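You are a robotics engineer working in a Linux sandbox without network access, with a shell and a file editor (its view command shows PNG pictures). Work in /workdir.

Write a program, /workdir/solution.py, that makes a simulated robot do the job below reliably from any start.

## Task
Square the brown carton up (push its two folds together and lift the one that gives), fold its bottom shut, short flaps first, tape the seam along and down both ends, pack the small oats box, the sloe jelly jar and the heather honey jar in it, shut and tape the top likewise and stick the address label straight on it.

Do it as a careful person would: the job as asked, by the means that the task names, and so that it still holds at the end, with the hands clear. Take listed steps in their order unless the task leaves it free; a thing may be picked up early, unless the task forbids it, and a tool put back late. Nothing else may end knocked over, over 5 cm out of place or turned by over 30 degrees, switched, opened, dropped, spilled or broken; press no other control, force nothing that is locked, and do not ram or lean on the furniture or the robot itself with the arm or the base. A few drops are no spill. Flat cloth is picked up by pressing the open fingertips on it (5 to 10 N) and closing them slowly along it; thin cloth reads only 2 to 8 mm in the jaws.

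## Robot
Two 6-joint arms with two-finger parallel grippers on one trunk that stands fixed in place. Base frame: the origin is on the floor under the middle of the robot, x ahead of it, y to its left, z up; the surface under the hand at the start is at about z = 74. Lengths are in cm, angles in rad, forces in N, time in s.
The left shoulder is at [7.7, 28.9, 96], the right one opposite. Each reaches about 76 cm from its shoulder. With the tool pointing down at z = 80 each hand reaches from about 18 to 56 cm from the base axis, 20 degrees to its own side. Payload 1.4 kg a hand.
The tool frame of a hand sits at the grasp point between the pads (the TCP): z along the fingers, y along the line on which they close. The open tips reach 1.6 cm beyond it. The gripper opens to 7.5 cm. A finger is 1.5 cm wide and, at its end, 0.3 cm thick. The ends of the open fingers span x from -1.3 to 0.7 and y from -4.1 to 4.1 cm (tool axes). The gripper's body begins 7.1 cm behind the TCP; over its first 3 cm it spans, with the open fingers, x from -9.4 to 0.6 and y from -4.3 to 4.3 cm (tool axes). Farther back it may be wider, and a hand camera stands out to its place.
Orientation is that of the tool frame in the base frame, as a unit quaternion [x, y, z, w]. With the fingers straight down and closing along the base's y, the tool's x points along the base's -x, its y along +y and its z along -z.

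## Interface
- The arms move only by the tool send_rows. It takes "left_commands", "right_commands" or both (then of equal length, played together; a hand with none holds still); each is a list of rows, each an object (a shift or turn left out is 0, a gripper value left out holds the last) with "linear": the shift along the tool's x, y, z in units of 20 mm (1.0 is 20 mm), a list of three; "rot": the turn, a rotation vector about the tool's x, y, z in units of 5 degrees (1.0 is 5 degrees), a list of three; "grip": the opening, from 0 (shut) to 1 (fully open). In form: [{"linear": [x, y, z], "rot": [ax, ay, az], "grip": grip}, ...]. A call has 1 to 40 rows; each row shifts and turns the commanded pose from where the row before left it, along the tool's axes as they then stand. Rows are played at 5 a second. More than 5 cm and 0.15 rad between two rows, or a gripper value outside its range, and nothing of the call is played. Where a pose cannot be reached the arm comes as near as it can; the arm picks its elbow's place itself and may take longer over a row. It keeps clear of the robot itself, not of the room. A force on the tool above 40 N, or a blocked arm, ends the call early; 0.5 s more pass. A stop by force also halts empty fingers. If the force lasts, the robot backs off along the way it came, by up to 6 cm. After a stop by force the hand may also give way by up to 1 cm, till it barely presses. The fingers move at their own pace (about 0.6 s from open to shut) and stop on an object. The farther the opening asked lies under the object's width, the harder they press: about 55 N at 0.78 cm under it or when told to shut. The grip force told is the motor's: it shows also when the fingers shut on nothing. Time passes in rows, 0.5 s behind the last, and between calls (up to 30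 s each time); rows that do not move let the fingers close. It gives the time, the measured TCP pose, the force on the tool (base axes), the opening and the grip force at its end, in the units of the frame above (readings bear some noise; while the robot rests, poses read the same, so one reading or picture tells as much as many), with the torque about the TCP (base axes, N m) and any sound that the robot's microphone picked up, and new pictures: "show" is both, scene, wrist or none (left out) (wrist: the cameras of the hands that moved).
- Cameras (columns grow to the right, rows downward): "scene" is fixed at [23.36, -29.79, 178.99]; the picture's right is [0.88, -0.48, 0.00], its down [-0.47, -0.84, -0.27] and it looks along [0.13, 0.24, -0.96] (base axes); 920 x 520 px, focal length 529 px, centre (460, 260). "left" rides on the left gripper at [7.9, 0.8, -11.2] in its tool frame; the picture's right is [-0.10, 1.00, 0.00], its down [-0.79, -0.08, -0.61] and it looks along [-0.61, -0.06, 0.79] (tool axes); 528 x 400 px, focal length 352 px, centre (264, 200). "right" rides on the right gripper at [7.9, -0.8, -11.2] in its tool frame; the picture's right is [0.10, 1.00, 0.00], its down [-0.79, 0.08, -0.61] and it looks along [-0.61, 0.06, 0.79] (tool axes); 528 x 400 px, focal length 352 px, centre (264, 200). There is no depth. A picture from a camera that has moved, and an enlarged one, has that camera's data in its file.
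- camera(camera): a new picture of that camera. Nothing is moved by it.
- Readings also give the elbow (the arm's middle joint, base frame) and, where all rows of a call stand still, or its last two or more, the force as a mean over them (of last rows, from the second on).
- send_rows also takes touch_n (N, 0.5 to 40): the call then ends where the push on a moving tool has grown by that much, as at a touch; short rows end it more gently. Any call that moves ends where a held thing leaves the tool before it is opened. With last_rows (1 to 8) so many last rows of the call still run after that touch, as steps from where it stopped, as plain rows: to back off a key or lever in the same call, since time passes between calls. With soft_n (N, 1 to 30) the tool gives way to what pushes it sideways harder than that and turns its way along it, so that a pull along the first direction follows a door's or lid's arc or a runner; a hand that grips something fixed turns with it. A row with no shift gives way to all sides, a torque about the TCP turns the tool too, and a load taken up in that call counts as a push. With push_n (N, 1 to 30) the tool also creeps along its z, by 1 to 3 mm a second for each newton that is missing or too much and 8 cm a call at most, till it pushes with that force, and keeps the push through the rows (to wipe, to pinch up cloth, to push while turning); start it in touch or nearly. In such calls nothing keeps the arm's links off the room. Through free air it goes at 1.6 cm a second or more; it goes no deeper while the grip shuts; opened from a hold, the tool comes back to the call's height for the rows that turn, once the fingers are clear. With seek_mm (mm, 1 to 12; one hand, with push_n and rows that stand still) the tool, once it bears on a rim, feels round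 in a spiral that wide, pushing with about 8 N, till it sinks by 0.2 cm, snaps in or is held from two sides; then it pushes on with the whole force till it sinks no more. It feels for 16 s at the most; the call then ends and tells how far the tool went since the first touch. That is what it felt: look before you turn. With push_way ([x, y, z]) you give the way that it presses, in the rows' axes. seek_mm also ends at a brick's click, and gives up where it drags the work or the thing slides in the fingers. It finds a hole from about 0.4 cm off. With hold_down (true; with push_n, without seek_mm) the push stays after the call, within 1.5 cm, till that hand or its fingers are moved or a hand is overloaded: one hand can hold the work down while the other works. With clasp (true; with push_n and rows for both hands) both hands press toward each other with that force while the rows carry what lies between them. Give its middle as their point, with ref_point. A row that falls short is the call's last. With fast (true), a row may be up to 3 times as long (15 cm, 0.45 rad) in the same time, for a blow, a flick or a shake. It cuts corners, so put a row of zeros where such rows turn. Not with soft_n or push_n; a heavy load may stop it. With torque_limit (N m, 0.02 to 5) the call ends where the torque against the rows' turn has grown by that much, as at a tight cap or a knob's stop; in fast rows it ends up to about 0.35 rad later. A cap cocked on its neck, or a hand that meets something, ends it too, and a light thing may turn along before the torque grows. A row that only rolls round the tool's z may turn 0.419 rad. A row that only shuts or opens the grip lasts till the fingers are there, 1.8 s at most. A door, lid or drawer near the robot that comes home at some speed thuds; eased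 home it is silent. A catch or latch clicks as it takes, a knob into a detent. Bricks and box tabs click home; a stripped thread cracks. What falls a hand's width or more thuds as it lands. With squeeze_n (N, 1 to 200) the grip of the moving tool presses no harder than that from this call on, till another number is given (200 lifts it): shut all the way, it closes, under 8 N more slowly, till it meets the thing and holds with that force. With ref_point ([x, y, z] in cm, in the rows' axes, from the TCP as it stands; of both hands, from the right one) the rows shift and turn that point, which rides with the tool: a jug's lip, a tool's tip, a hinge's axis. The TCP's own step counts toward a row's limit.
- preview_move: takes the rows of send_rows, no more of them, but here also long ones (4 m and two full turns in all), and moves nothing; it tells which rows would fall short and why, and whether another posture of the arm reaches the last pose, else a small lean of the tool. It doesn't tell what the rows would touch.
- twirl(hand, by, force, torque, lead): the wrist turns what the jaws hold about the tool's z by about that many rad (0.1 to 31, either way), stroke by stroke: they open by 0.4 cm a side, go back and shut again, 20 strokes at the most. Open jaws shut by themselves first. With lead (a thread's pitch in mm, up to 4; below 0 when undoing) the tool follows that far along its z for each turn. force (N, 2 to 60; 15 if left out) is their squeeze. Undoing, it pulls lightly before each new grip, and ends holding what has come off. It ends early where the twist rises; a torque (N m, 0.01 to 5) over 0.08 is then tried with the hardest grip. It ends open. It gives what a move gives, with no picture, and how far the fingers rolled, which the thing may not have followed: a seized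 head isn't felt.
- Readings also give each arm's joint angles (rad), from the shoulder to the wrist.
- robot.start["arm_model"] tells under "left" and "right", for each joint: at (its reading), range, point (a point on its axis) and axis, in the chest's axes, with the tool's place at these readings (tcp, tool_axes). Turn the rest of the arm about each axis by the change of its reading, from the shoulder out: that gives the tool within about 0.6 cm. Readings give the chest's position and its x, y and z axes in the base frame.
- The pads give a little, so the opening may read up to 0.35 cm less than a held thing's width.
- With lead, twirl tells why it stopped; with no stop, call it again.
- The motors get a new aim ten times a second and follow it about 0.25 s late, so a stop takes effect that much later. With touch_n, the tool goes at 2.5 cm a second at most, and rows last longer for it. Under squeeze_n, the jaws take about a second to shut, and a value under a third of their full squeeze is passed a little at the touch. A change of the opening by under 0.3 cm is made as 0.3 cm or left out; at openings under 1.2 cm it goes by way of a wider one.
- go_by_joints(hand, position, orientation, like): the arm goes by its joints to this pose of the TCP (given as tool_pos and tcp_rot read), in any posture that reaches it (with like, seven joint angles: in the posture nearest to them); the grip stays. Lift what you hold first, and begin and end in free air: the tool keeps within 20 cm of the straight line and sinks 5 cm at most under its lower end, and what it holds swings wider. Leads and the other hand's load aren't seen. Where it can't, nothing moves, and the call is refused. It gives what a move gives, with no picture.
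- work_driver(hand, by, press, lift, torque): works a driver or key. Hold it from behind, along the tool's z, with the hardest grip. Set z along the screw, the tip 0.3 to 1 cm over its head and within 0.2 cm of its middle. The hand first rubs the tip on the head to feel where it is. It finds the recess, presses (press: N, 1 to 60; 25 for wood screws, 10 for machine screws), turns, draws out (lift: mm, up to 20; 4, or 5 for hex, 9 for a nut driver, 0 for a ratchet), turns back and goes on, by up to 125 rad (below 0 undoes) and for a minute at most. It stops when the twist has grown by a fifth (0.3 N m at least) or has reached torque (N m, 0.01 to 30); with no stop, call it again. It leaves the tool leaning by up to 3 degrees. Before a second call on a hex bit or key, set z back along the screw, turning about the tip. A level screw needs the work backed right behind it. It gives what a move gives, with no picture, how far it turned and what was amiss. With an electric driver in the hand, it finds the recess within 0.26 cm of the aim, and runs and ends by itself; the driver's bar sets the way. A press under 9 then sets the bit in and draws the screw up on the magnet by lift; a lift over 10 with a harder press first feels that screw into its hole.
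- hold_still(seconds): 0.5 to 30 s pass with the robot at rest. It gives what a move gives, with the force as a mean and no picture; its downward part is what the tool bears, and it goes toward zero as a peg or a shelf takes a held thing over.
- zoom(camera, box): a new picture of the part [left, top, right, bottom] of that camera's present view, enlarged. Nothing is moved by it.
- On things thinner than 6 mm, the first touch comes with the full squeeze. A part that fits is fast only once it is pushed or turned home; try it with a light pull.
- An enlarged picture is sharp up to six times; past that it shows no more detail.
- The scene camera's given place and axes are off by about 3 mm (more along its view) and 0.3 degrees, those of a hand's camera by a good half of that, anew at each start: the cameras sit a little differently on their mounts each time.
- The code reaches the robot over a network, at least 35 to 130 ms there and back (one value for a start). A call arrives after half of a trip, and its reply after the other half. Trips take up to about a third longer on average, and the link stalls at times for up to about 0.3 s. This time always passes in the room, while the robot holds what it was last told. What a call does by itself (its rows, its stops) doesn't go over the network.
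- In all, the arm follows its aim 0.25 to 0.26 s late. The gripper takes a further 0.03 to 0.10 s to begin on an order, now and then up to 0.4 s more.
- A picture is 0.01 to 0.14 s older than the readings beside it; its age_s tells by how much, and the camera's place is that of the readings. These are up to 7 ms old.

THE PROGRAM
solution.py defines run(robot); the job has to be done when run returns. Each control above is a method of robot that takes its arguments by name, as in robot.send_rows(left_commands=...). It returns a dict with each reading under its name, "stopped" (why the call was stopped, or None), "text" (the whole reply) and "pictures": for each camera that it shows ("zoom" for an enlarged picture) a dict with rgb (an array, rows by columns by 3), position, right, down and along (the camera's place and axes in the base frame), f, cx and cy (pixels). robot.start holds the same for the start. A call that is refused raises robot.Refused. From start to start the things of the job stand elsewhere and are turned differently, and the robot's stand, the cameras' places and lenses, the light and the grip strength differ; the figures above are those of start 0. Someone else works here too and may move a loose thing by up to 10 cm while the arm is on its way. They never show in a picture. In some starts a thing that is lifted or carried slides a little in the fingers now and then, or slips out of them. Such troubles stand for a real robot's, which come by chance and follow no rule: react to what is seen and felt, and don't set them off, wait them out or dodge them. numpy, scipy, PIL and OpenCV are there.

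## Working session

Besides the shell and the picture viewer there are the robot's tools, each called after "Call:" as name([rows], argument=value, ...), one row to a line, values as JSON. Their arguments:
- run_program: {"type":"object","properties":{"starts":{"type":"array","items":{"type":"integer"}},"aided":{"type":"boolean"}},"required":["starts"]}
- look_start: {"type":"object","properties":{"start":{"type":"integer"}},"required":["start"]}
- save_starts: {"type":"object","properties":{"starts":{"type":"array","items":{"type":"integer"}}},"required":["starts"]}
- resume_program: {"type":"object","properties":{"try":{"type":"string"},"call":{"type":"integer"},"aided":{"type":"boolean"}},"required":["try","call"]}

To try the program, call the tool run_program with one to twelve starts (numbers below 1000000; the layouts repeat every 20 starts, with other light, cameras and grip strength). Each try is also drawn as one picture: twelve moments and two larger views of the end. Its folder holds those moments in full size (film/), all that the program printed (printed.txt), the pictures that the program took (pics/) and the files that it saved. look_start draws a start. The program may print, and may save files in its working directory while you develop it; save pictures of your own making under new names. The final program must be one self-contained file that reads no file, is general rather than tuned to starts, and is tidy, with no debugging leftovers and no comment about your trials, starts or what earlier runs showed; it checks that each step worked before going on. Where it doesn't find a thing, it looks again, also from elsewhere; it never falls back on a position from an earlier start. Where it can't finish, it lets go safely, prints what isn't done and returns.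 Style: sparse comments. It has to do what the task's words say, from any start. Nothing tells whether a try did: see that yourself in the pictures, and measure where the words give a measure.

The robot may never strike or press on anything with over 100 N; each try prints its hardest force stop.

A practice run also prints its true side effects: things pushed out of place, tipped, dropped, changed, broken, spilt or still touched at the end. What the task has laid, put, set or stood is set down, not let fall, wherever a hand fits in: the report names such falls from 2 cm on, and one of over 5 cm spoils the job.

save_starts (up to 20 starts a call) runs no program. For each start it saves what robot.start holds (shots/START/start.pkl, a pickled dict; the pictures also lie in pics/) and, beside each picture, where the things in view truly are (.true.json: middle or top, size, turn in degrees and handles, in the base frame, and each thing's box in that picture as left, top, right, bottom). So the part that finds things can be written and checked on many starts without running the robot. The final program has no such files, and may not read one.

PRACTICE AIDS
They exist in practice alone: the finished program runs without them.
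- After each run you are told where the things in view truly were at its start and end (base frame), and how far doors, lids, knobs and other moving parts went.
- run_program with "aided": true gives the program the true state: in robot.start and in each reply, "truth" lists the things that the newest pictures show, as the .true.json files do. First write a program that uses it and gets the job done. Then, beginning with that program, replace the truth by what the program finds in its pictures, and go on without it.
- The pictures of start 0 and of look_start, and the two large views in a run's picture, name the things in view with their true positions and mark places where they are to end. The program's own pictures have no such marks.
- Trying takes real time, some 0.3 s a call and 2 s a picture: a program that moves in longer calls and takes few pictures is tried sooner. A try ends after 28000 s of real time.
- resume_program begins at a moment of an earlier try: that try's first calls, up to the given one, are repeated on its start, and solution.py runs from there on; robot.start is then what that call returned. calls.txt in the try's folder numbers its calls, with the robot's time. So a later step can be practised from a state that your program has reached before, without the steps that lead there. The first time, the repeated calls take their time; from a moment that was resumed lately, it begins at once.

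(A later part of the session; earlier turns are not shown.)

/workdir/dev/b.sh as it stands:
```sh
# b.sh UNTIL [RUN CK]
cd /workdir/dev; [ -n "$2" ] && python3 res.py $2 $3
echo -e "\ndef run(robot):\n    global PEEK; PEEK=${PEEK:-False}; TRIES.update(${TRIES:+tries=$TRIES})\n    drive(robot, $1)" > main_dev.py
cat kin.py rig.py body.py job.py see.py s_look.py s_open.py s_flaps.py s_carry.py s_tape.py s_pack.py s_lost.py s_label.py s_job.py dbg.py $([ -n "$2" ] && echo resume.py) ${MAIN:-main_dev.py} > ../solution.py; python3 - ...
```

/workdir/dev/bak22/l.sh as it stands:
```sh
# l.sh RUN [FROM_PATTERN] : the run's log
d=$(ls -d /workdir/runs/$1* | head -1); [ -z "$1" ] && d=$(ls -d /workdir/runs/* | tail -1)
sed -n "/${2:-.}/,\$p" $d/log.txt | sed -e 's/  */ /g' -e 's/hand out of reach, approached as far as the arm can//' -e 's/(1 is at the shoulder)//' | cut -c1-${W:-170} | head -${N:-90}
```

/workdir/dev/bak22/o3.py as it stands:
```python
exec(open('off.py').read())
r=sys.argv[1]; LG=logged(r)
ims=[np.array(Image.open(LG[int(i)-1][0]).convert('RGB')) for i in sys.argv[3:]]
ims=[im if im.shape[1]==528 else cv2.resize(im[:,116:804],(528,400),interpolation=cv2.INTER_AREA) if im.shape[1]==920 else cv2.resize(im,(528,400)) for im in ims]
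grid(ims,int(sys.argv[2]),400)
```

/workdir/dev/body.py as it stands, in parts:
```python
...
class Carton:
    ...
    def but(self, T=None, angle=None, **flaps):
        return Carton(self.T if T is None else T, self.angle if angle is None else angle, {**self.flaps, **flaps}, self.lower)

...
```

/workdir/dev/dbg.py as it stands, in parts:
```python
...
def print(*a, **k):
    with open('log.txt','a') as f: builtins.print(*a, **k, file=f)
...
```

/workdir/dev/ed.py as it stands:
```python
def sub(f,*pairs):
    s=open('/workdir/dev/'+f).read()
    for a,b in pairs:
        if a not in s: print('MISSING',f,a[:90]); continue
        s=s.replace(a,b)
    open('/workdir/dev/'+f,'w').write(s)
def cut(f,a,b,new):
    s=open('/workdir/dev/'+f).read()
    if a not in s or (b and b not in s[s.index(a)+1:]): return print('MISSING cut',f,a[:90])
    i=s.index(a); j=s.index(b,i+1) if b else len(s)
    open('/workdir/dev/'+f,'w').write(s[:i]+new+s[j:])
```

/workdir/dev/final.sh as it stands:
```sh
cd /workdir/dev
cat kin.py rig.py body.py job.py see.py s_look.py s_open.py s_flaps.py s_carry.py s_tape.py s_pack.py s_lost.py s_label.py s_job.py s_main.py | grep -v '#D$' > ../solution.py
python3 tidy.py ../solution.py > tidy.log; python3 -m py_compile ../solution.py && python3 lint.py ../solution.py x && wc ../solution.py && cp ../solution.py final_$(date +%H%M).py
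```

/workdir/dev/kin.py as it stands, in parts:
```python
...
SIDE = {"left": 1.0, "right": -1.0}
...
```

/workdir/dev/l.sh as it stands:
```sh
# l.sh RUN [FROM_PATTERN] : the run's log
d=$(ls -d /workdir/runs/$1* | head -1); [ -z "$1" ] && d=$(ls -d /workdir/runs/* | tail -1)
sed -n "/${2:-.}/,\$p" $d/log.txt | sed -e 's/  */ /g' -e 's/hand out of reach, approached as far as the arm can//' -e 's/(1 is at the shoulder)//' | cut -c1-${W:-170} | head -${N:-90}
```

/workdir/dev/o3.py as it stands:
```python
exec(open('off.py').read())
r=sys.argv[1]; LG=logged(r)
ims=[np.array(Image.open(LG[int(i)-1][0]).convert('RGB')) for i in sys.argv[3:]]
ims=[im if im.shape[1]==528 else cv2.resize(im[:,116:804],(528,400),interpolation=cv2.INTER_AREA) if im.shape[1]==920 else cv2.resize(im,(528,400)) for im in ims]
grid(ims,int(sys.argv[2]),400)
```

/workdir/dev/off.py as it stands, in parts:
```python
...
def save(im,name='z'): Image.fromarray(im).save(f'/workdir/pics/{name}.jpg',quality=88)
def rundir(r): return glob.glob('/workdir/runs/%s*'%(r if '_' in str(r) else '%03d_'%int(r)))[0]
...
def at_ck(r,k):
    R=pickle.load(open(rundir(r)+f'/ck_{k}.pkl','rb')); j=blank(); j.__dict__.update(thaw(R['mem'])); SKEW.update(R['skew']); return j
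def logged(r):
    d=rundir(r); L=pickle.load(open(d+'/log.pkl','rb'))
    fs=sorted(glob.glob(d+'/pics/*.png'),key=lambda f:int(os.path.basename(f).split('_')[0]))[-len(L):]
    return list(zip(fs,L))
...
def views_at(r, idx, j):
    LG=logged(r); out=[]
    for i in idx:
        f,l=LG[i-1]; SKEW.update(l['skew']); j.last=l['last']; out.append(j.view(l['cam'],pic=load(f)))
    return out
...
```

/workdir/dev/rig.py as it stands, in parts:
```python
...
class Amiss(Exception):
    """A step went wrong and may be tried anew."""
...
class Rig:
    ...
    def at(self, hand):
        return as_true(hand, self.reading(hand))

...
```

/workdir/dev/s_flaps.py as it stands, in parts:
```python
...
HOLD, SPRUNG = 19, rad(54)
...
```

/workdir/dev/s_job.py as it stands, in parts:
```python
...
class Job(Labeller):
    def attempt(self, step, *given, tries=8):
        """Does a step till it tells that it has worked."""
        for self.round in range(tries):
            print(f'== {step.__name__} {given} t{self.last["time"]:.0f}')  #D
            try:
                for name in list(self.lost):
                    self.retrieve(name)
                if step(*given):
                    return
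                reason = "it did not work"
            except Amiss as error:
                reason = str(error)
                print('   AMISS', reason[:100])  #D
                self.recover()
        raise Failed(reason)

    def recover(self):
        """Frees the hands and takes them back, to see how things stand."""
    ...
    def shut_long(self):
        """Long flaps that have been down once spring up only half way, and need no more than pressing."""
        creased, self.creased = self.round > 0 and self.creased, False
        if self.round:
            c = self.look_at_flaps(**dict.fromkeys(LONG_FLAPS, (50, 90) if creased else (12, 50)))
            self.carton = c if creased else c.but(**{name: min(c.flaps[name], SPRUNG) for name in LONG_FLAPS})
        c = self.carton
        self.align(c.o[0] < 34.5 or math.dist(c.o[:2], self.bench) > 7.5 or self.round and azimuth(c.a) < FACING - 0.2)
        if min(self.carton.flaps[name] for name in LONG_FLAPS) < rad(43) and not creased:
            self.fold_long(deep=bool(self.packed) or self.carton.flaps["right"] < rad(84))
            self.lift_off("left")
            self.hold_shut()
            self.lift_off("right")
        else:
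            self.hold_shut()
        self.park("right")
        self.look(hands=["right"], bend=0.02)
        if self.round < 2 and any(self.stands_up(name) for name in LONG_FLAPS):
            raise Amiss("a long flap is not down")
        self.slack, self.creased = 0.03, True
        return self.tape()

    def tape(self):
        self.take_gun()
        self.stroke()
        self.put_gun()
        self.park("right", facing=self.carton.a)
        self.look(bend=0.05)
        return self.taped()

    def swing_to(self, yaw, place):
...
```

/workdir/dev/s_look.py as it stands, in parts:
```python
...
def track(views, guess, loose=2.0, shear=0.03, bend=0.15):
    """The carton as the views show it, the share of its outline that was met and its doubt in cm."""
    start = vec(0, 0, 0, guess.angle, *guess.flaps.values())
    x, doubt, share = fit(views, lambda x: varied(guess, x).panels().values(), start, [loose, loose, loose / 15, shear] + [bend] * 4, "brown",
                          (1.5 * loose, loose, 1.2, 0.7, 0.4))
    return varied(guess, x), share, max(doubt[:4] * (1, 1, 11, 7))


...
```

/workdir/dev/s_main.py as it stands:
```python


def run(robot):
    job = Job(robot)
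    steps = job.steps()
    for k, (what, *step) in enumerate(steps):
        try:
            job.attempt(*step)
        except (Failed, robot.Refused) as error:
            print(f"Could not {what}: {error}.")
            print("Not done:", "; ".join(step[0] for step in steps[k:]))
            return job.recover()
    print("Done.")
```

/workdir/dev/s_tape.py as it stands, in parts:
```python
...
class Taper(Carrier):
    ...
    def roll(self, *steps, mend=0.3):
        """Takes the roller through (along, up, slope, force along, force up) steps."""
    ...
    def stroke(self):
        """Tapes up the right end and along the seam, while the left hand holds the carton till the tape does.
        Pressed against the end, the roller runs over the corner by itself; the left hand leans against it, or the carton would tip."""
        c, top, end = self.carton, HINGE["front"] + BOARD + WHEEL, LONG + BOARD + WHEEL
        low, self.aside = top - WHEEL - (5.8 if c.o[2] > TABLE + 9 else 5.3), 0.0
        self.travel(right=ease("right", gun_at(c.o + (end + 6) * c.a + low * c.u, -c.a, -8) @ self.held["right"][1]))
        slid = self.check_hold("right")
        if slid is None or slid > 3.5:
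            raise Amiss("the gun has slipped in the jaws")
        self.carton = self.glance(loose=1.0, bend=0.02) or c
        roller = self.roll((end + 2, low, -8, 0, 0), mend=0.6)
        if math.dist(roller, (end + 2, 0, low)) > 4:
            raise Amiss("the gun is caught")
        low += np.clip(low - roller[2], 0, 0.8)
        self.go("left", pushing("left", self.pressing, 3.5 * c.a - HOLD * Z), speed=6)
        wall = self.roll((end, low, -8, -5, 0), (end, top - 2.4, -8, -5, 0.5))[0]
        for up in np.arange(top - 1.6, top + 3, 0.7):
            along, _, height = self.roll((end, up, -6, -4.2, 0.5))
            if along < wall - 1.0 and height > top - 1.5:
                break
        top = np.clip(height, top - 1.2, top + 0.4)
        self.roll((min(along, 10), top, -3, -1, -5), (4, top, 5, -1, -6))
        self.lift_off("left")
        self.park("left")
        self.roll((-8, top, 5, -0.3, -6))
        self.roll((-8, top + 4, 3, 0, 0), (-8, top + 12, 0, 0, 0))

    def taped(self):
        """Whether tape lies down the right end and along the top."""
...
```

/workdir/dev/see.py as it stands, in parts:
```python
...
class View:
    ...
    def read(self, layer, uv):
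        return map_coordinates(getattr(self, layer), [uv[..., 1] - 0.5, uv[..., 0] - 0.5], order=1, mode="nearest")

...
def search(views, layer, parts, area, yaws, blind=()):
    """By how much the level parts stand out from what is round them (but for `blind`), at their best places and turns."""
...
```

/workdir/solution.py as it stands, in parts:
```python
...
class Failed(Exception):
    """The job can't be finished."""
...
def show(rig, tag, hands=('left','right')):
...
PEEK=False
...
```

```bash
cd /workdir/dev; N=75 W=160 ./l.sh 165_start217 "== shut_long" | grep -v "plough\|hook"
```

```text
== shut_long () t266
 back 2.0
 front 2.0
 ! stop 297.1 ["rightan: row 1 (row 1: the arm can't take that pose from this posture; short by 0.0 cm and 0.052 rad)"]
 hold 2.0
 held shut [ 0.45 -0.45 0.11]
 anchored right 0.0 None
 look#90 slr [0.72] d0.13 o[ 37. -13.8 86.6] yaw-84 th87 err[ 0. -0.2] 0 th0 flaps 90 89 91 90 / 90 90 90 90
 stands front 0 4 0.13
 stands front 15 1 0.61
 stands front 30 0 0.0
 stands front 42 6 0.03
 stands back 0 31 0.03
 stands back 15 18 0.06
 stands back 30 18 0.01
 stands back 42 4 0.01
 take gun 2.0
 found gun k0 0.65 true[ 35.8 -71.4 76.9] yaw10.0 tilt0 err[ 0.3 -0.7] 2
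 [335.4] gripped | r [ 40.6 -71.3 75.9] e[-0.3 -0.2 0.3] r0.3 F[ 0 -1 2] w2.18
 in hand gun [0.79 0.02 0.19] [-0. -1.8 0.1] 0.45
 look#97 sl [0.77] d0.13 o[ 37. -13.8 86.6] yaw-84 th87 err[-0. -0.2] 0 th1 flaps 90 89 91 90 / 90 90 90 90
 roller [14.8 0.5 -0.1]
 roller [12.5 -0.5 4.1]
 roller [12.5 -0.1 4.9]
 roller [ 9.6 -0.2 6.7]
 roller [ 3.5 -0.2 6.4]
 roller [-7.6 -0.1 6.3]
 roller [-8.1 0.3 19. ]
 in hand gun [-0.19 -0.05 0.3 ] [-0.1 -2. -0.1] 0.81
 found gun k0 0.58 true[ 35.9 -72.7 76.9] yaw12.0 tilt0 err[ 0.3 -0.8] 2
 look#104 slr [0.69] d0.10 o[ 37.1 -13.8 86.6] yaw-84 th88 err[-0.2 -0.2] 1 th-0 flaps 53 53 91 90 / 90 90 90 90
 tape [nan nan nan 1.4 1.4 1.4 1.5 1.3 1.3 1.2 0.3]
-- ck 7 call 270 real 616
== turn_round () t395
 look#110 slr [0.69] d0.10 o[ 37.1 -13.8 86.6] yaw-84 th88 err[-0.2 -0.2] 1 th-1 flaps 53 53 91 90 / 90 90 90 90
 spin 62 1 1.4
 look#113 slr [0.72] d0.12 o[ 37.1 -13.7 86.6] yaw-84 th88 err[-0.3 -0.2] 1 th-1 flaps 53 53 91 90 / 90 90 90 90
 look#116 slr [0.62] d0.11 o[ 38.4 -13.8 86.6] yaw-21 th87 err[-0.4 -0.2] 0 th1 flaps 53 53 91 90 / 90 90 90 90
 spin 62 1 1.4
 look#119 slr [0.7] d0.12 o[ 38.4 -13.8 86.6] yaw-21 th87 err[-0.4 -0.2] 0 th1 flaps 53 53 91 90 / 90 90 90 90
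 look#121 sl [0.77] d0.15 o[ 37.8 -13.2 86.6] yaw41 th87 err[-0.3 -0.3] 0 th1 flaps 53 53 91 90 / 90 90 90 90
 spin 61 1 1.4
 look#124 slr [0.78] d0.13 o[ 37.8 -13.2 86.6] yaw41 th87 err[-0.3 -0.3] 0 th-0 flaps 53 53 91 90 / 90 90 90 90
 look#127 slr [0.61] d0.16 o[ 37.8 -13.4 86.6] yaw104 th88 err[-0.2 -0.3] 1 th-0 flaps 53 53 91 90 / 90 90 90 90
-- ck 8 call 299 real 663
== tape_other_end () t429
 look#130 slr [0.63] d0.09 o[ 37.8 -13.4 86.6] yaw-76 th88 err[-0.2 -0.3] 1 th1 flaps 53 53 90 91 / 90 90 90 90
 hold 2.0
 held shut [0.88 0.16 0.09]
 take gun 2.0
 found gun k0 0.60 true[ 35.9 -72.7 76.9] yaw12.0 tilt0 err[ 0.4 -0.7] 2
 [454.2] gripped | r [ 40.8 -72.3 75.9] e[ 0.2 -0.1 0.3] r0.2 F[0 0 2] w2.18
 in hand gun [ 0.36 -0.06 0.1 ] [-0. 1.1 -0.2] 0.69
 look#137 sl [0.66] d0.18 o[ 39. -13.4 86.6] yaw-78 th88 err[-0.5 -0.1] 1 th1 flaps 89 65 90 91 / 90 90 90 90
 roller [14.8 0.3 -0. ]
 ~ ['heard: rip, rip']
 roller [12.9 -0.1 3.8]
 roller [12.9 0.2 4.8]
 roller [11.9 0.4 6.1]
 roller [11.9 0. 6.2]
 roller [10.9 -0.7 6.1]
 ~ ['heard: snap']
```

```bash
cd /workdir/dev; N=45 W=160 ./l.sh 165_start217 "heard: snap"; python3 o3.py 165_start217 3 95 96 102 103 104 107; for r in 165_start2{18,00,01}; do echo $r; sed -n '/== shut_long/,/== turn_round/p' ../runs/$r/log.txt | sed '/== turn_round/q' | grep "roller\|heard\|tape\|in hand" | tr -s ' ' | tr '\n' ';'; echo; done
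```

```text
 ~ ['heard: snap']
 roller [-5.3 -3.5 2.4]
 roller [-8.1 1.3 18.6]
 in hand gun [ 0.24 -0.02 0.26] [-0.1 -1.9 0. ] 0.81
 found gun k0 0.52 true[ 35.9 -72.6 76.9] yaw11.0 tilt0 err[ 0.4 -0.7] 2
 look#144 slr [0.14] d0.50 o[37.8 5.5 86.6] yaw-82 th87 err[ 1.4 -17. ] 1 th1 flaps 53 49 90 91 / 90 90 90 90
 look#147 slr [0.12] d0.51 o[37.8 5.5 86.6] yaw-82 th87 err[ 1.3 -17. ] 1 th1 flaps 53 49 90 91 / 90 90 90 90
 wide search 0.533605 0.125995112500099
 look#153 slr [0.53] d0.13 o[37.8 5.5 86.6] yaw-82 th87 err[-0.9 -0.7] 1 th1 flaps 53 49 90 91 / 90 90 90 90
 tape [0.9 1. 1. nan nan 1.5 1.7 1.3 1.2 0.8 0.3]
-- ck 9 call 362 real 815
== lay_over () t519
 look#159 slr [0.53] d0.13 o[37.8 5.5 86.6] yaw-82 th87 err[-0.9 -0.7] 1 th1 flaps 53 49 90 91 / 90 90 90 90
 clasp 90 [-0.3 -1.3]
 clasp 75 [-0.1 2.2]
 clasp 60 [1.1 2.3]
 look#162 slr [0.57] d0.14 o[37.8 5.5 86.6] yaw-82 th87 err[-0.5 -0.4] 1 th-0 flaps 53 49 90 91 / 90 90 90 90
 look#165 slr [0.41 0.12] d0.10 o[ 40.5 -12.1 81.9] yaw-79 th89 err[-0.3 -0.3] 0 th-1 flaps 53 nan 88 89 / 90 90 90 90
-- ck 10 call 377 real 846
== set_upright () t544
 look#168 slr [0.44] d0.10 o[ 40.5 -12.1 81.9] yaw-79 th91 err[-0.3 -0.3] 0 th0 flaps 1 -1 0 -1 / -0 0 1 -0 lower r89 l88 fnan b53
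 clasp 90 [-0.2 2.3]
 clasp 75 [0.1 2.3]
 clasp 60 [1.7 2.3]
 look#171 slr [0.61] d0.11 o[ 40.5 -12.1 81.9] yaw-79 th91 err[-0.4 -0.2] 0 th0 flaps 1 -1 0 -1 / -0 0 1 -1 lower r89 l88 fnan b53
 look#174 slr [0.16 0.24] d0.19 o[36.4 -9.7 82.5] yaw-78 th91 err[ 1.3 -0.4] 60 th0 flaps 1 -1 0 -1 / -0 1 1 -0 lower r88 lnan f60 b50
 look#177 slr [0.16 0.24] d0.19 o[36.4 -9.7 82.5] yaw-78 th91 err[ 1.3 -0.4] 60 th0 flaps 1 -1 0 -1 / -0 1 1 -0 lower r88 lnan f60 b50
 wide search 0.23132531 0.20949916108112623
 look#183 slr [0.23] d0.18 o[36.4 -9.7 82.5] yaw-78 th91 err[ 1.3 -0.3] 60 th0 flaps 1 -1 0 -1 / -0 1 1 -0 lower r88 lnan f60 b50
 AMISS the carton is not where or as it should be
== set_upright () t578
 look#186 slr [0.18 0.25] d0.23 o[36.4 -9.7 82.5] yaw-78 th91 err[ 1.4 -0.3] 60 th1 flaps 1 -1 0 -1 / -0 1 1 -0 lower r88 lnan f60 b50
 look#189 slr [0.15 0.26] d0.23 o[36.4 -9.7 82.5] yaw-78 th91 err[ 1.4 -0.3] 60 th1 flaps 1 -1 0 -1 / -0 1 1 -0 lower r88 lnan f60 b50
 wide search 0.25789765 0.23311624230913516
 look#195 slr [0.25] d0.23 o[36.4 -9.7 82.5] yaw-78 th91 err[ 1.4 -0.3] 60 th0 flaps 1 -1 0 -1 / -0 1 1 -0 lower r88 lnan f60 b50
 AMISS the carton is not where or as it should be
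== set_upright () t590
 look#198 slr [0.14 0.22] d0.19 o[36.4 -9.7 82.5] yaw-78 th91 err[ 1.2 -0.4] 60 th0 flaps 1 -1 0 -1 / -0 0 1 -0 lower r88 lnan f60 b50
 look#201 slr [0.16 0.22] d0.19 o[36.4 -9.7 82.5] yaw-78 th91 err[ 1.2 -0.4] 60 th0 flaps 1 -1 0 -1 / -0 0 1 -0 lower r88 lnan f60 b50
 wide search 0.23901805 0.21104785859552436
 look#207 slr [0.22] d0.19 o[36.4 -9.7 82.5] yaw-78 th91 err[ 1.2 -0.4] 60 th0 flaps 1 -1 0 -1 / -0 0 1 -0 lower r88 lnan f60 b50
 AMISS the carton is not where or as it should be
== set_upright () t603
 look#210 slr [0.17 0.23] d0.18 o[36.4 -9.7 82.5] yaw-78 th91 err[ 1.4 -0.3] 60 th1 flaps 1 -1 0 -1 / -0 0 1 -0 lower r88 lnan f60 b50
 look#213 slr [0.16 0.23] d0.18 o[36.4 -9.7 82.5] yaw-78 th91 err[ 1.4 -0.3] 60 th1 flaps 1 -1 0 -1 / -0 0 1 -0 lower r88 lnan f60 b50
165_start218
 in hand gun [1.13 0.04 0.06] [ 0. -0.1 0.1] 0.72; roller [15. 0.8 0.2]; ~ ['heard: rip']; roller [11.6 -0.3 4.3]; ~ ['heard: rip']; roller [11.7 0.1 5.1]; ~ ['heard: rip']; roller [10.9 0.2 6.4]; roller [ 8.8 -0.8 7. ]; ~ ['heard: rip, rip']; roller [ 3.8 -0.3 6.6]; ~ ['heard: rip, rip, rip']; roller [-7.3 -0.2 6.6]; ~ ['heard: snap']; roller [-8.2 0.6 19.6]; in hand gun [ 0.15 0.08 -0.08] [0.1 1.2 0. ] 0.8; tape [nan nan nan 0.6 0.6 0.6 0.7 0.6 0.6 0.6 0.6];
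165_start200
 in hand gun [ 1.04 -0.04 0.15] [-0. 0.4 -0. ] 0.67; roller [15.1 0.7 0.6]; ~ ['heard: rip, rip']; roller [12. -0.3 4.2]; roller [12. -0.1 5. ]; roller [11.2 0.4 6.6]; roller [ 8.4 -1.1 6.9]; ~ ['heard: rip, rip']; roller [ 3.3 -0.4 6.7]; ~ ['heard: rip, rip, rip']; roller [-7.5 -0. 6.7]; ~ ['heard: snap']; roller [-8.2 0.5 19.6]; in hand gun [0.34 0.01 0.07] [-0. -1. 0.] 0.62; tape [nan nan nan 0.8 0.7 0.7 0.7 0.7 0.7 0.7 0.7];
165_start201
 in hand gun [ 1.09 -0.01 0.11] [0. 0.2 0. ] 0.58; roller [14.9 0.6 0.2]; ~ ['heard: rip']; roller [12.2 -0.1 4.3]; roller [12.2 0.1 5.2]; roller [11.9 0.1 6.2]; roller [ 8.8 -0.8 7.1]; ~ ['heard: rip, rip']; roller [ 3.6 -0.2 7. ]; ~ ['heard: rip, rip']; roller [-7.4 -0.1 7. ]; ~ ['heard: snap']; roller [-8.2 0.5 19.8]; in hand gun [ 0.03 0.03 -0.03] [0. 0.3 0.1] 0.7; tape [0.8 0.8 0.9 0.8 0.7 0.7 0.7 1.1 0.7 0.7 0.7];
```

View /workdir/pics/z.jpg

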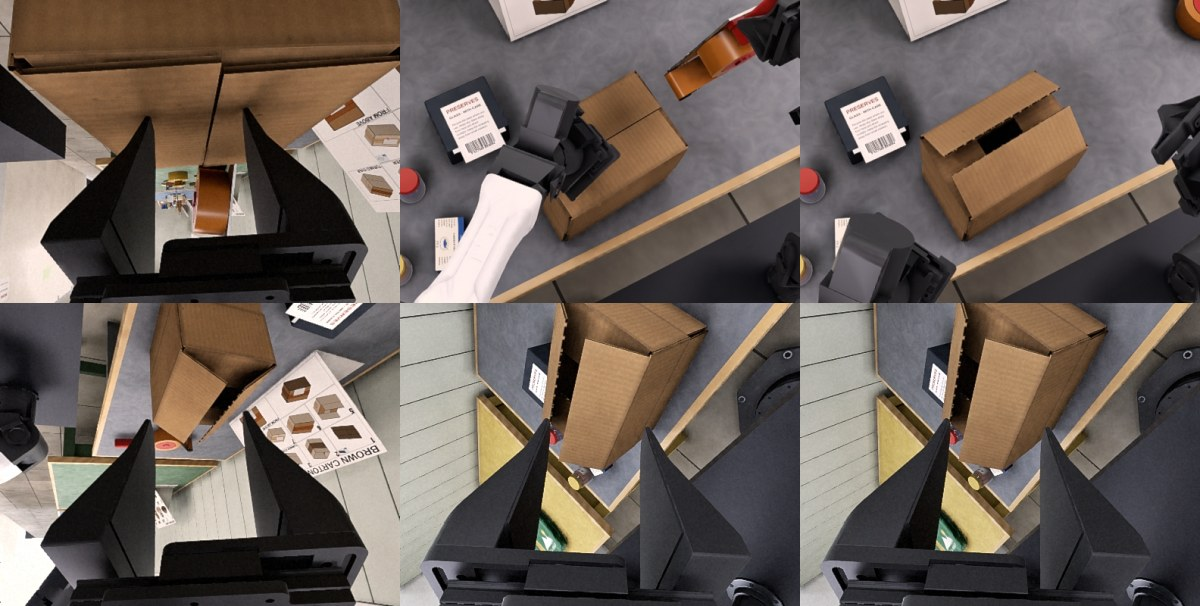

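```bash
cd /workdir/dev; cat > t33.py <<'E'
import glob,re,collections
C=collections.Counter()
for d in sorted(glob.glob('/workdir/runs/1[56]*')):
    try: L=open(d+'/log.txt').read().split('\n')
    except: continue
    s='';cur=[]
    for l in L:
        if 'roller' in l: s+='.'; cur.append(re.sub(r'\s+',' ',l.split('roller')[1]))
        elif 'heard' in l and s:
            s+='r'*('rip' in l)+'S'*('snap' in l)+'T'*('thud' in l)
        elif s and ('in hand gun' in l or 'AMISS' in l):
            s+='A'*('AMISS' in l)
            if not re.fullmatch(r'\.r\.(r?\.)+r\.r\.r?S\.',s): print(d[-12:],s,''.join(cur[:4]))
            else: C['ok']+=1; C['wall %.0f'%float(cur[1].strip(' [').split()[0])]+=1
            s='';cur=[]
print(C)
E
python3 t33.py; grep -n "heard\|sound" *.py | grep -v "^final_\|^t[0-9]\|^resume" | cut -c1-200; grep -n "^WHEEL\|WHEEL =\|WHEEL,.*=" s_carry.py body.py see.py| head -3; grep -n "def note_reply\|def call\|def play" -A28 rig.py | cut -c1-200 | head -70
```

```text
163_start210 .r...r.r.r.S.TA  [15.2 0.6 0.5] [12.7 -0.3 4.3] [12.7 0. 5. ] [12.5 0.1 6. ]
163_start210 .......  [15. 0.5 0.5] [12.6 -0.4 3.9] [12.5 -0.1 4.7] [11.4 0.2 6.2]
164_start210 .r...r.r.r.S.TA  [14.9 0.3 0. ] [13. -0.1 4. ] [13.1 0.1 5.1] [12.9 0.1 6. ]
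164_start214 .r...r.rr.S.  [15. 1. 0.7] [12.1 -0.1 4.3] [12.1 0.1 5.4] [10. 0.3 7. ]
164_start219 .r....r.r.S.TA  [14.7 0.5 -0. ] [12.4 -0. 4. ] [12.4 0.1 5. ] [12. 0.3 6.3]
165_start204 .r...r.rr.S.  [14.9 0.7 0.8] [12. -0.1 4.3] [11.3 0.6 5.9] [ 9.1 -0.6 6.6]
165_start206 .r....r.r.S.TA  [14.9 0.9 0.4] [12.1 -0.2 4.3] [12.1 0.1 5.2] [12. 0.1 6. ]
165_start215 .r....r.r.S.TA  [15. 1. 0.5] [12.1 0. 4.9] [12.1 0.2 5.5] [11.1 0.5 7. ]
165_start217 .......  [14.8 0.5 -0.1] [12.5 -0.5 4.1] [12.5 -0.1 4.9] [ 9.6 -0.2 6.7]
165_start217 .r.....S..  [14.8 0.3 -0. ] [12.9 -0.1 3.8] [12.9 0.2 4.8] [11.9 0.4 6.1]
Counter({'ok': 91, 'wall 12': 85, 'wall 13': 6})
rig.py:66:            if 'heard' in self.last['text']: print('   ~', [l for l in self.last['text'].split('\n') if 'heard' in l])  #D
s_carry.py:7:ROLLER, WHEEL, WEIGHT = vec(22.9, -3.35, 2.9), 1.25, vec(11, 1, 2.9)
48:    def play(self, paths, grips=None, spare=2, **options):
49-        """Plays one pose a row for each hand, and goes on after a row that falls only a little short. Tells whether it got to the end."""
50-        n = max(len(p) for p in paths.values())
51-        paths = {h: [self.aim[h]] + [ease(h, T, spare=0.015) for T in list(p) + [p[-1]] * (n - len(p))] for h, p in paths.items()}
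52-        paths = {h: [as_read(h, T) for T in p] for h, p in paths.items()}
53-        parts = [max(math.ceil(max(np.divide(gap(p[i], p[i + 1]), (4.95, 0.149))) + 1e-9) for p in paths.values()) for i in range(n)]
54-        paths = {h: p[:1] + [blend(p[i], p[i + 1], (k + 1) / m) for i, m in enumerate(parts) for k in range(m)] for h, p in paths.items()}
55-        done = 0
56-        while done < sum(parts):
57-            call = {h + "_commands": rows(path[done:done + 41], (grips or {}).get(h)) for h, path in paths.items()}
58-            self.last = self.robot.send_rows(**call, **options)
59-            short = {h: (int(row), float(cm)) for h, row, cm in FELL_SHORT.findall(self.last["text"]) if h in paths}
60-            done = min(sum(parts), done + min((row for row, _ in short.values()), default=40))
61-            for h, (_, cm) in short.items():
62-                paths[h][done] = blend(paths[h][done], paths[h][done - 1], min(1, cm / (gap(*paths[h][done - 1:done + 1])[0] + 0.3)))
63-            self.aim.update({h: as_true(h, path[done]) for h, path in paths.items()})
64-            self.adrift |= set(short)
65-            if short or self.last["stopped"]: print('   ! stop', self.last['time'], str(self.last["stopped"] or '')[:110], [l[:5]+l[55:170] for l in self.last['text'].split('\n') if 'reach' in l or
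66-            if 'heard' in self.last['text']: print('   ~', [l for l in self.last['text'].split('\n') if 'heard' in l])  #D
67-            if "commanded pose is now the measured one" in self.last["text"]:
68-                self.aim, self.adrift = {h: self.at(h) for h in SIDE}, set()
69-            if self.last["stopped"]:
70-                raise Amiss(self.last["stopped"])
71-            if short:
72-                if not spare or max(cm for _, cm in short.values()) > 0.8:
73-                    return False
74-                return done == sum(parts) or self.play({h: [as_true(h, T) for T in p[done + 1:]] for h, p in paths.items()}, grips, spare - 1, **options)
75-        return True
76-
```

```bash
cd /workdir/dev; cat > t34.py <<'E'
exec(open('off.py').read())
import re
for r in sys.argv[1:]:
    LG=logged(r); L=open(rundir(r)+'/log.txt').read().split('\n'); out=r[4:]
    for k,l in enumerate(L):
        if l.strip().startswith('tape ['):
            line=next(x for x in L[k::-1] if 'look#' in x); ck=int(next(x for x in L[k:] if x.startswith('-- ck')).split()[2])
            j=at_ck(r,ck); j.robot=type('R',(),{'start':None}); j.scene['rgb']=np.zeros((520,920,3),np.uint8)
            i=int(re.search(r'look#(\d+)',line).group(1)); n=len(line.split()[1]); vs=views_at(r,range(i-n+1,i+1),j); c=j.carton
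            sh=[track(vs,c.but(front=f,back=b),0.7,bend=0.02)[1] for f,b in itertools.product((math.pi/2,SPRUNG),repeat=2)]
            out+=' | %d %.2f'%(ck,sh[0])+''.join(' %+.2f'%(s-sh[0]) for s in sh[1:])
    print(out)
E
(timeout 280 python3 t34.py 165_start2{17,06,07,09,11,13} & timeout 280 python3 t34.py 165_start2{18,00,01,03,04,15}; wait) 2>&1 | cut -c1-200; grep -n "tape \[" ../runs/163_start210/log.txt | cut -c1-120; sed -n 1,30p rig.py | cut -c1-160; grep -n "setdefault" dbg.py | cut -c1-250
```

```text
start217 | 7 0.69 -0.10 -0.00 -0.07 | 9 0.53 -0.09 -0.05 -0.13
start206 | 7 0.61 -0.09 -0.05 -0.10 | 9 0.66 -0.08 -0.04 -0.11 | 17 0.62 -0.03 -0.12 -0.11 | 19 0.58 -0.05 -0.08 -0.12
start207 | 7 0.54 -0.05 -0.07 -0.11 | 9 0.56 -0.09 -0.06 -0.17 | 17 0.73 -0.07 -0.08 -0.14 | 19 0.68 -0.12 -0.08 -0.19
start209 | 7 0.72 -0.17 -0.15 -0.27 | 9 0.65 -0.10 -0.10 -0.16 | 17 0.59 -0.09 -0.06 -0.12 | 19 0.56 -0.09 -0.04 -0.11
start211 | 7 0.69 -0.07 -0.02 -0.09 | 9 0.68 -0.11 -0.02 -0.14 | 17 0.58 -0.04 -0.08 -0.08 | 19 0.58 -0.06 -0.07 -0.08
start213 | 7 0.55 -0.07 -0.06 -0.07 | 9 0.62 -0.15 -0.07 -0.20 | 17 0.53 +0.01 -0.06 -0.05 | 19 0.68 -0.09 -0.07 -0.16
start218 | 7 0.47 -0.06 -0.03 -0.07 | 9 0.43 -0.04 -0.04 -0.04 | 17 0.64 -0.13 -0.05 -0.21 | 19 0.58 -0.03 -0.10 -0.11
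start200 | 7 0.67 -0.09 -0.11 -0.16 | 9 0.72 -0.15 -0.11 -0.21 | 17 0.61 -0.06 -0.05 -0.09 | 19 0.61 -0.06 -0.03 -0.08
start201 | 7 0.71 -0.18 -0.09 -0.21 | 9 0.68 -0.16 -0.03 -0.13 | 17 0.70 -0.08 -0.02 -0.13 | 19 0.68 -0.02 -0.03 -0.09
start203 | 7 0.61 -0.11 -0.05 -0.15 | 9 0.54 -0.05 -0.05 -0.09 | 17 0.66 -0.10 -0.09 -0.16 | 19 0.62 -0.04 -0.08 -0.10
start204 | 7 0.55 +0.04 -0.04 -0.01 | 9 0.55 -0.03 -0.05 -0.06 | 17 0.55 +0.00 -0.05 -0.04 | 19 0.54 -0.00 -0.03 -0.04
start215 | 7 0.50 -0.06 -0.01 -0.06 | 9 0.55 -0.12 -0.09 -0.18 | 17 0.53 -0.04 -0.06 -0.11 | 19 0.56 -0.10 -0.07 -0.16
162:   tape [1.1 1.1 1.1 0.3 0.4 0.5 0.4 0.4 0.4 0.3 0.3]
242:   tape [1.1 1.  1.  0.4 0.3 0.5 0.4 0.4 0.4 0.4 0.4]
373:   tape [0.1 0.  0.  0.7 1.1 0.9 1.  1.3 1.  0.9 0.9]
408:   tape [1.1 1.1 1.2 0.2 0.2 0.2 0.3 0.3 0.3 0.3 0.3]
453:   tape [1.1 1.  1.1 0.2 0.2 0.4 0.4 0.4 0.4 0.3 0.3]


# ---------------------------------------------------------------- motion

DOWN = axes(-Z, x=-X)
OPENING = 7.5
FELL_SHORT = re.compile(r"(left|right) hand out of reach.*?row (\d+).*?short by ([\d.]+) cm")


class Failed(Exception):
    """The job can't be finished."""


class Amiss(Exception):
    """A step went wrong and may be tried anew."""


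def rows(path, opening):
    grip = {} if opening is None else {"grip": float(np.clip(opening / OPENING, 0, 1))}
    steps = [inv(A) @ B for A, B in zip(path, path[1:])]
    return [{"linear": (step[:3, 3] / 2).tolist(), "rot": (rotvec(step[:3, :3]) / rad(5)).tolist(), **grip} for step in steps]


class Rig:
    """Keeps both arms' commanded poses and turns waypoints into rows."""

    def __init__(self, robot):
        self.robot, self.last = robot, robot.start
        SKEW.update(dict.fromkeys(SIDE, AS_READ))
        self.aim, self.adrift = {h: self.at(h) for h in SIDE}, set()
140:        job.__dict__.update(thaw(RESUME['mem'])); job.robot=Counting(robot, RESUME['n']); SKEW.update(RESUME['skew']); job.__dict__.setdefault('missed',[]); job.__dict__.setdefault('adrift',set()); job.__dict__.setdefault('creased',False); job.__
```

```bash
cd /workdir/dev; cat > p1.py <<'E'
from ed import *
sub('rig.py',
('''        self.aim, self.adrift = {h: self.at(h) for h in SIDE}, set()

''','''        self.aim, self.adrift, self.rips = {h: self.at(h) for h in SIDE}, set(), 0

'''),
('''            self.adrift |= set(short)
''','''            self.adrift |= set(short)
            self.rips += len(RIP.findall(self.last["text"]))
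'''),
('''short by ([\\d.]+) cm")
''','''short by ([\\d.]+) cm")
RIP = re.compile(r"\\brip\\b")
'''))
sub('s_tape.py',
('''        """Tapes up the right end and along the seam, while the left hand holds the carton till the tape does.
''','''        """Tapes up the right end and along the seam, while the left hand holds the carton till the tape does. Tells whether tape was heard to unroll.
'''),
('''        wall = self.roll((end, low, -8, -5, 0), (end, top - 2.4, -8, -5, 0.5))[0]
''','''        rips = self.rips
        for slope, press in ((-8, -5), (-14, -6), (-11, -7)):
            wall = self.roll((end, low, slope, press, 0), (end, top - 2.4, slope, press, 0.5))[0]
            if self.rips > rips:
                break
            self.roll((end + 2.5, top - 2.4, slope, 0, 0), (end + 2.5, low, slope, 0, 0))
        else:
            raise Amiss("the tape does not take")
'''),
('''        top = np.clip(height, top - 1.2, top + 0.4)
''','''        top, rips = np.clip(height, top - 1.2, top + 0.4), self.rips
'''),
('''        self.roll((-8, top + 4, 3, 0, 0), (-8, top + 12, 0, 0, 0))
''','''        unrolled = self.rips > rips
        self.roll((-8, top + 4, 3, 0, 0), (-8, top + 12, 0, 0, 0))
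        return unrolled
'''))
sub('s_job.py',
('''            self.carton = c if creased else c.but(''','''            self.carton = c.but('''),
('''        self.stroke()
''','''        unrolled = self.stroke()
'''),
('''        return self.taped()
''','''        return unrolled and self.taped()
'''))
sub('dbg.py',("job.__dict__.setdefault('missed',[]);","job.__dict__.setdefault('missed',[]); job.__dict__.setdefault('rips',0);"))
E
python3 p1.py; grep -n "rips" rig.py | cut -c1-120; ./b.sh 20; sed -n '/t350/,/t449/p' ../runs/165_start215/log.txt | tr -s ' ' | cut -c1-170 | tail -22; python3 - <<'E'
from PIL import Image
ims=[Image.open(f'/workdir/runs/165_start{n}/film.png').convert('RGB') for n in (206,207,209,215)]
print(ims[0].size)
w,h=ims[0].size
c=[im.crop((0,int(h*0.6),w,h)) for im in ims]
o=Image.new('RGB',(w,sum(i.size[1] for i in c))); y=0
for i in c: o.paste(i,(0,y)); y+=i.size[1]
o.thumbnail((1400,1600)); o.save('/workdir/pics/z.jpg',quality=88)
E
```

```text
31:        self.aim, self.adrift, self.rips = {h: self.at(h) for h in SIDE}, set(), 0
49:    def play(self, paths, grips=None, spare=2, **options):
58:            call = {h + "_commands": rows(path[done:done + 41], (grips or {}).get(h)) for h, path in paths.items()}
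66:            self.rips += len(RIP.findall(self.last["text"]))
76:                return done == sum(parts) or self.play({h: [as_true(h, T) for T in p[done + 1:]] for h, p in paths.it
95:    def move(self, left=None, right=None, speed=15.0, spin=0.6, grips=None, rest=0, **options):
109:        return self.play(paths, grips, **options)
112:        return self.move(**{hand: way}, grips={hand: grip}, **options)
built
== shut_long () t350
 lie#104 k0 0.70 (180, 0) [ 47.5 -47.7] 73 | 0.51 (90, -7) [ 45.1 -46.5] 72 | 0.47 (0, 0) [ 48.6 -48.4] 57
 lie#106 k1 0.68 (180, 0) [ 47.4 -47.8] 74 | 0.50 (90, -7) [ 45.2 -46.4] 67 | 0.49 (0, 0) [ 48.1 -48.2] 55 TRUE [ 47.3 -48.3 76.1] yaw76.0 tilt176
 set right gun (180, 0, 2, 0) 3.0 hold [0.26 0. 0.97] [ 1. 0. -0.3] down [ 44.9 -57.5 90.8] [-0.74 -0.67 0. ] -60 tool z [ 0.92 0.33 -0.19]
 finer [-0.44 -0.24 -0.01] 0.49
 [380.6] gripped | r [ 47.9 -44.7 77. ] e[ 0.1 -0.2 0.7] r0.7 F[-2 0 2] w2.18
 lie#109 k0 0.52 (-90, 48) [ 45.3 -55.4] 283 | 0.25 (0, 0) [ 66. -75.9] 142 | 0.19 (90, -7) [ 49. -62.9] 107 TRUE [ 47.9 -54.8 90.8] yaw-77.0 tilt90
 lie#111 k1 0.54 (-90, 48) [ 45.3 -55.5] 283 | 0.21 (180, 0) [ 62.2 -51.4] 232 | 0.21 (0, 0) [ 50.4 -74.2] 70 TRUE [ 47.9 -54.8 90.8] yaw-77.0 tilt90
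 set right gun (-90, 48, 1, 0) 1.9 hold [ 0.97 0. -0.26] [-0.3 0. -1. ] down [ 40. -65.7 78.1] [-0.17 0. 0.98] 15 tool z [ 0.88 0.23 -0.42]
 ! tight way 0.3 ('right', 'b(48,-55):0.3')
 ! stop 442.5 stopped in row 11 (right hand): the force on the tool passed its limit at 58 N (the readings are from after th []
 AMISS stopped in row 11 (right hand): the force on the tool passed its limit at 58 N (the readings are fro
== shut_long () t449
(1280, 1000)
```

View /workdir/pics/z.jpg

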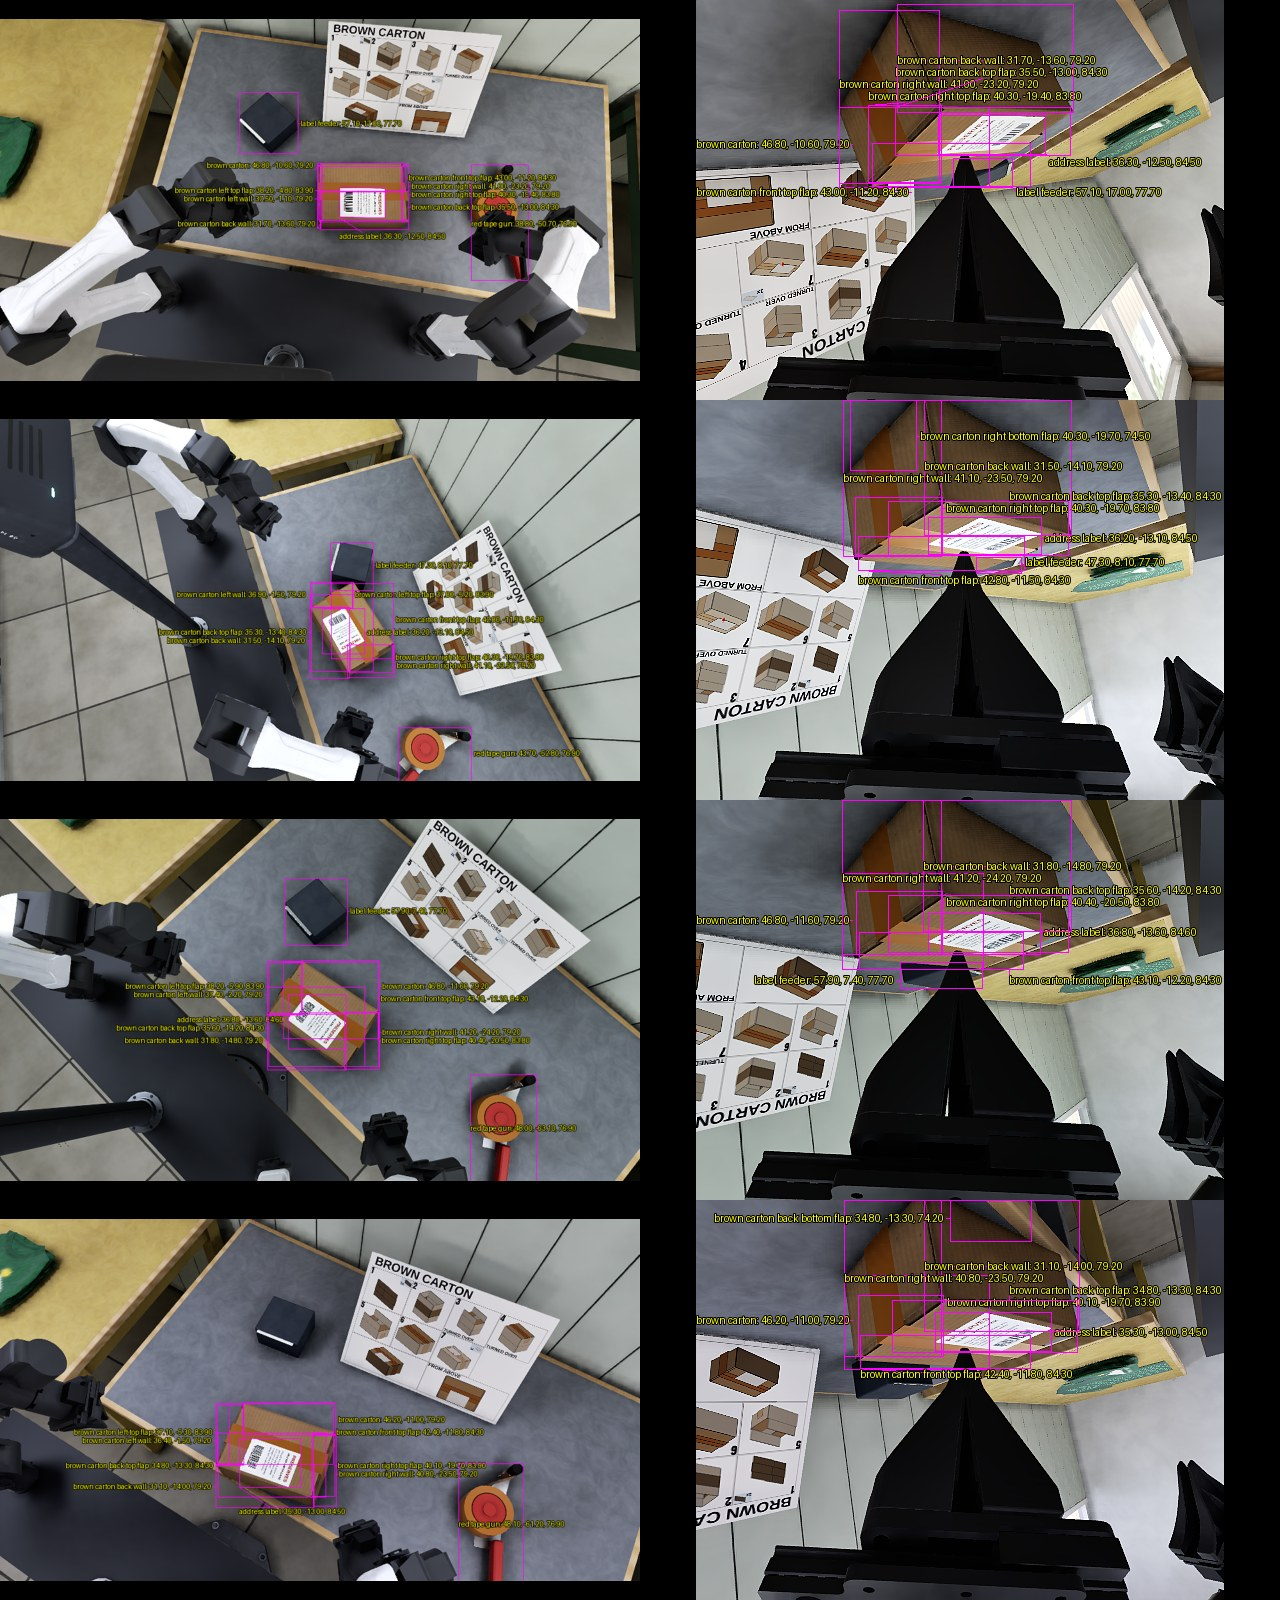

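```bash
cd /workdir/dev; cat > p1.py <<'E'
from ed import *
sub('s_job.py',
('''                self.recover()
        raise Failed(reason)
''','''                self.recover()
            print(f"Try {self.round + 1} failed: {reason}.")
        raise Failed(reason)
'''))
sub('s_main.py',
('''        try:
            job.attempt(*step)
''','''        print(f"Next: {what}.")
        try:
            job.attempt(*step)
'''))
E
python3 p1.py; ./final.sh; grep -c "#D\|PEEK\|truth\|show(self" ../solution.py; head -20 ../solution.py | cut -c1-200; grep -n "  #\|^# [^-]" ../solution.py | cut -c1-170
```

```text
never used: ['__dict__', 'filled', 'gold', 'packet', 'run', 'scarlet']
  2554  18140 137316 ../solution.py
0
import itertools
import math
import re
import numpy as np
import cv2
from scipy.ndimage import correlate1d, map_coordinates
from scipy.optimize import least_squares
from scipy.spatial.transform import Rotation

TABLE = 74.0
X, Y, Z = np.eye(3)
rad, deg = math.radians, math.degrees


def vec(*a):
    return np.array(a, float)


def unit(v):
    v = np.asarray(v, float)
74:SKEW = dict.fromkeys(SIDE, AS_READ)  # how far each arm's six joints and its foot lie off their readings
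299:YIELD = 8.2  # an arm that lies much farther off its aim counts as blocked
772:# The layer that shows a thing, its parts in that layer, the turns to try, and the room that it takes.
1333:# Flap angle, distance from the crease, share of the hand's lean, force and its angle.
1335:# Flap angle, the hand's lean, its opening, distance from the crease and force.
1524:            if a == HOOK[2][0] and not deep:  # the light carton swings round under the first push
1567:# Where the wrist can't turn as far as the handle lies, the jaws turn the gun the rest of the way.
1573:# The balls that a thing fills, its widths in the jaws, the squeeze, its weight and where that acts.
1987:# A thing's solid parts, the layer that shows them, and those parts that bear its own colour.
1992:# How it may lie: the roll and pitch, how many handlings that is from right, and how far off that roll it may be let go.
2221:            if self.width("left") > 0.25:  # the feeder's lip is in the jaws too
2522:        if x is None and self.round < 2:  # it may still cling to a finger
```

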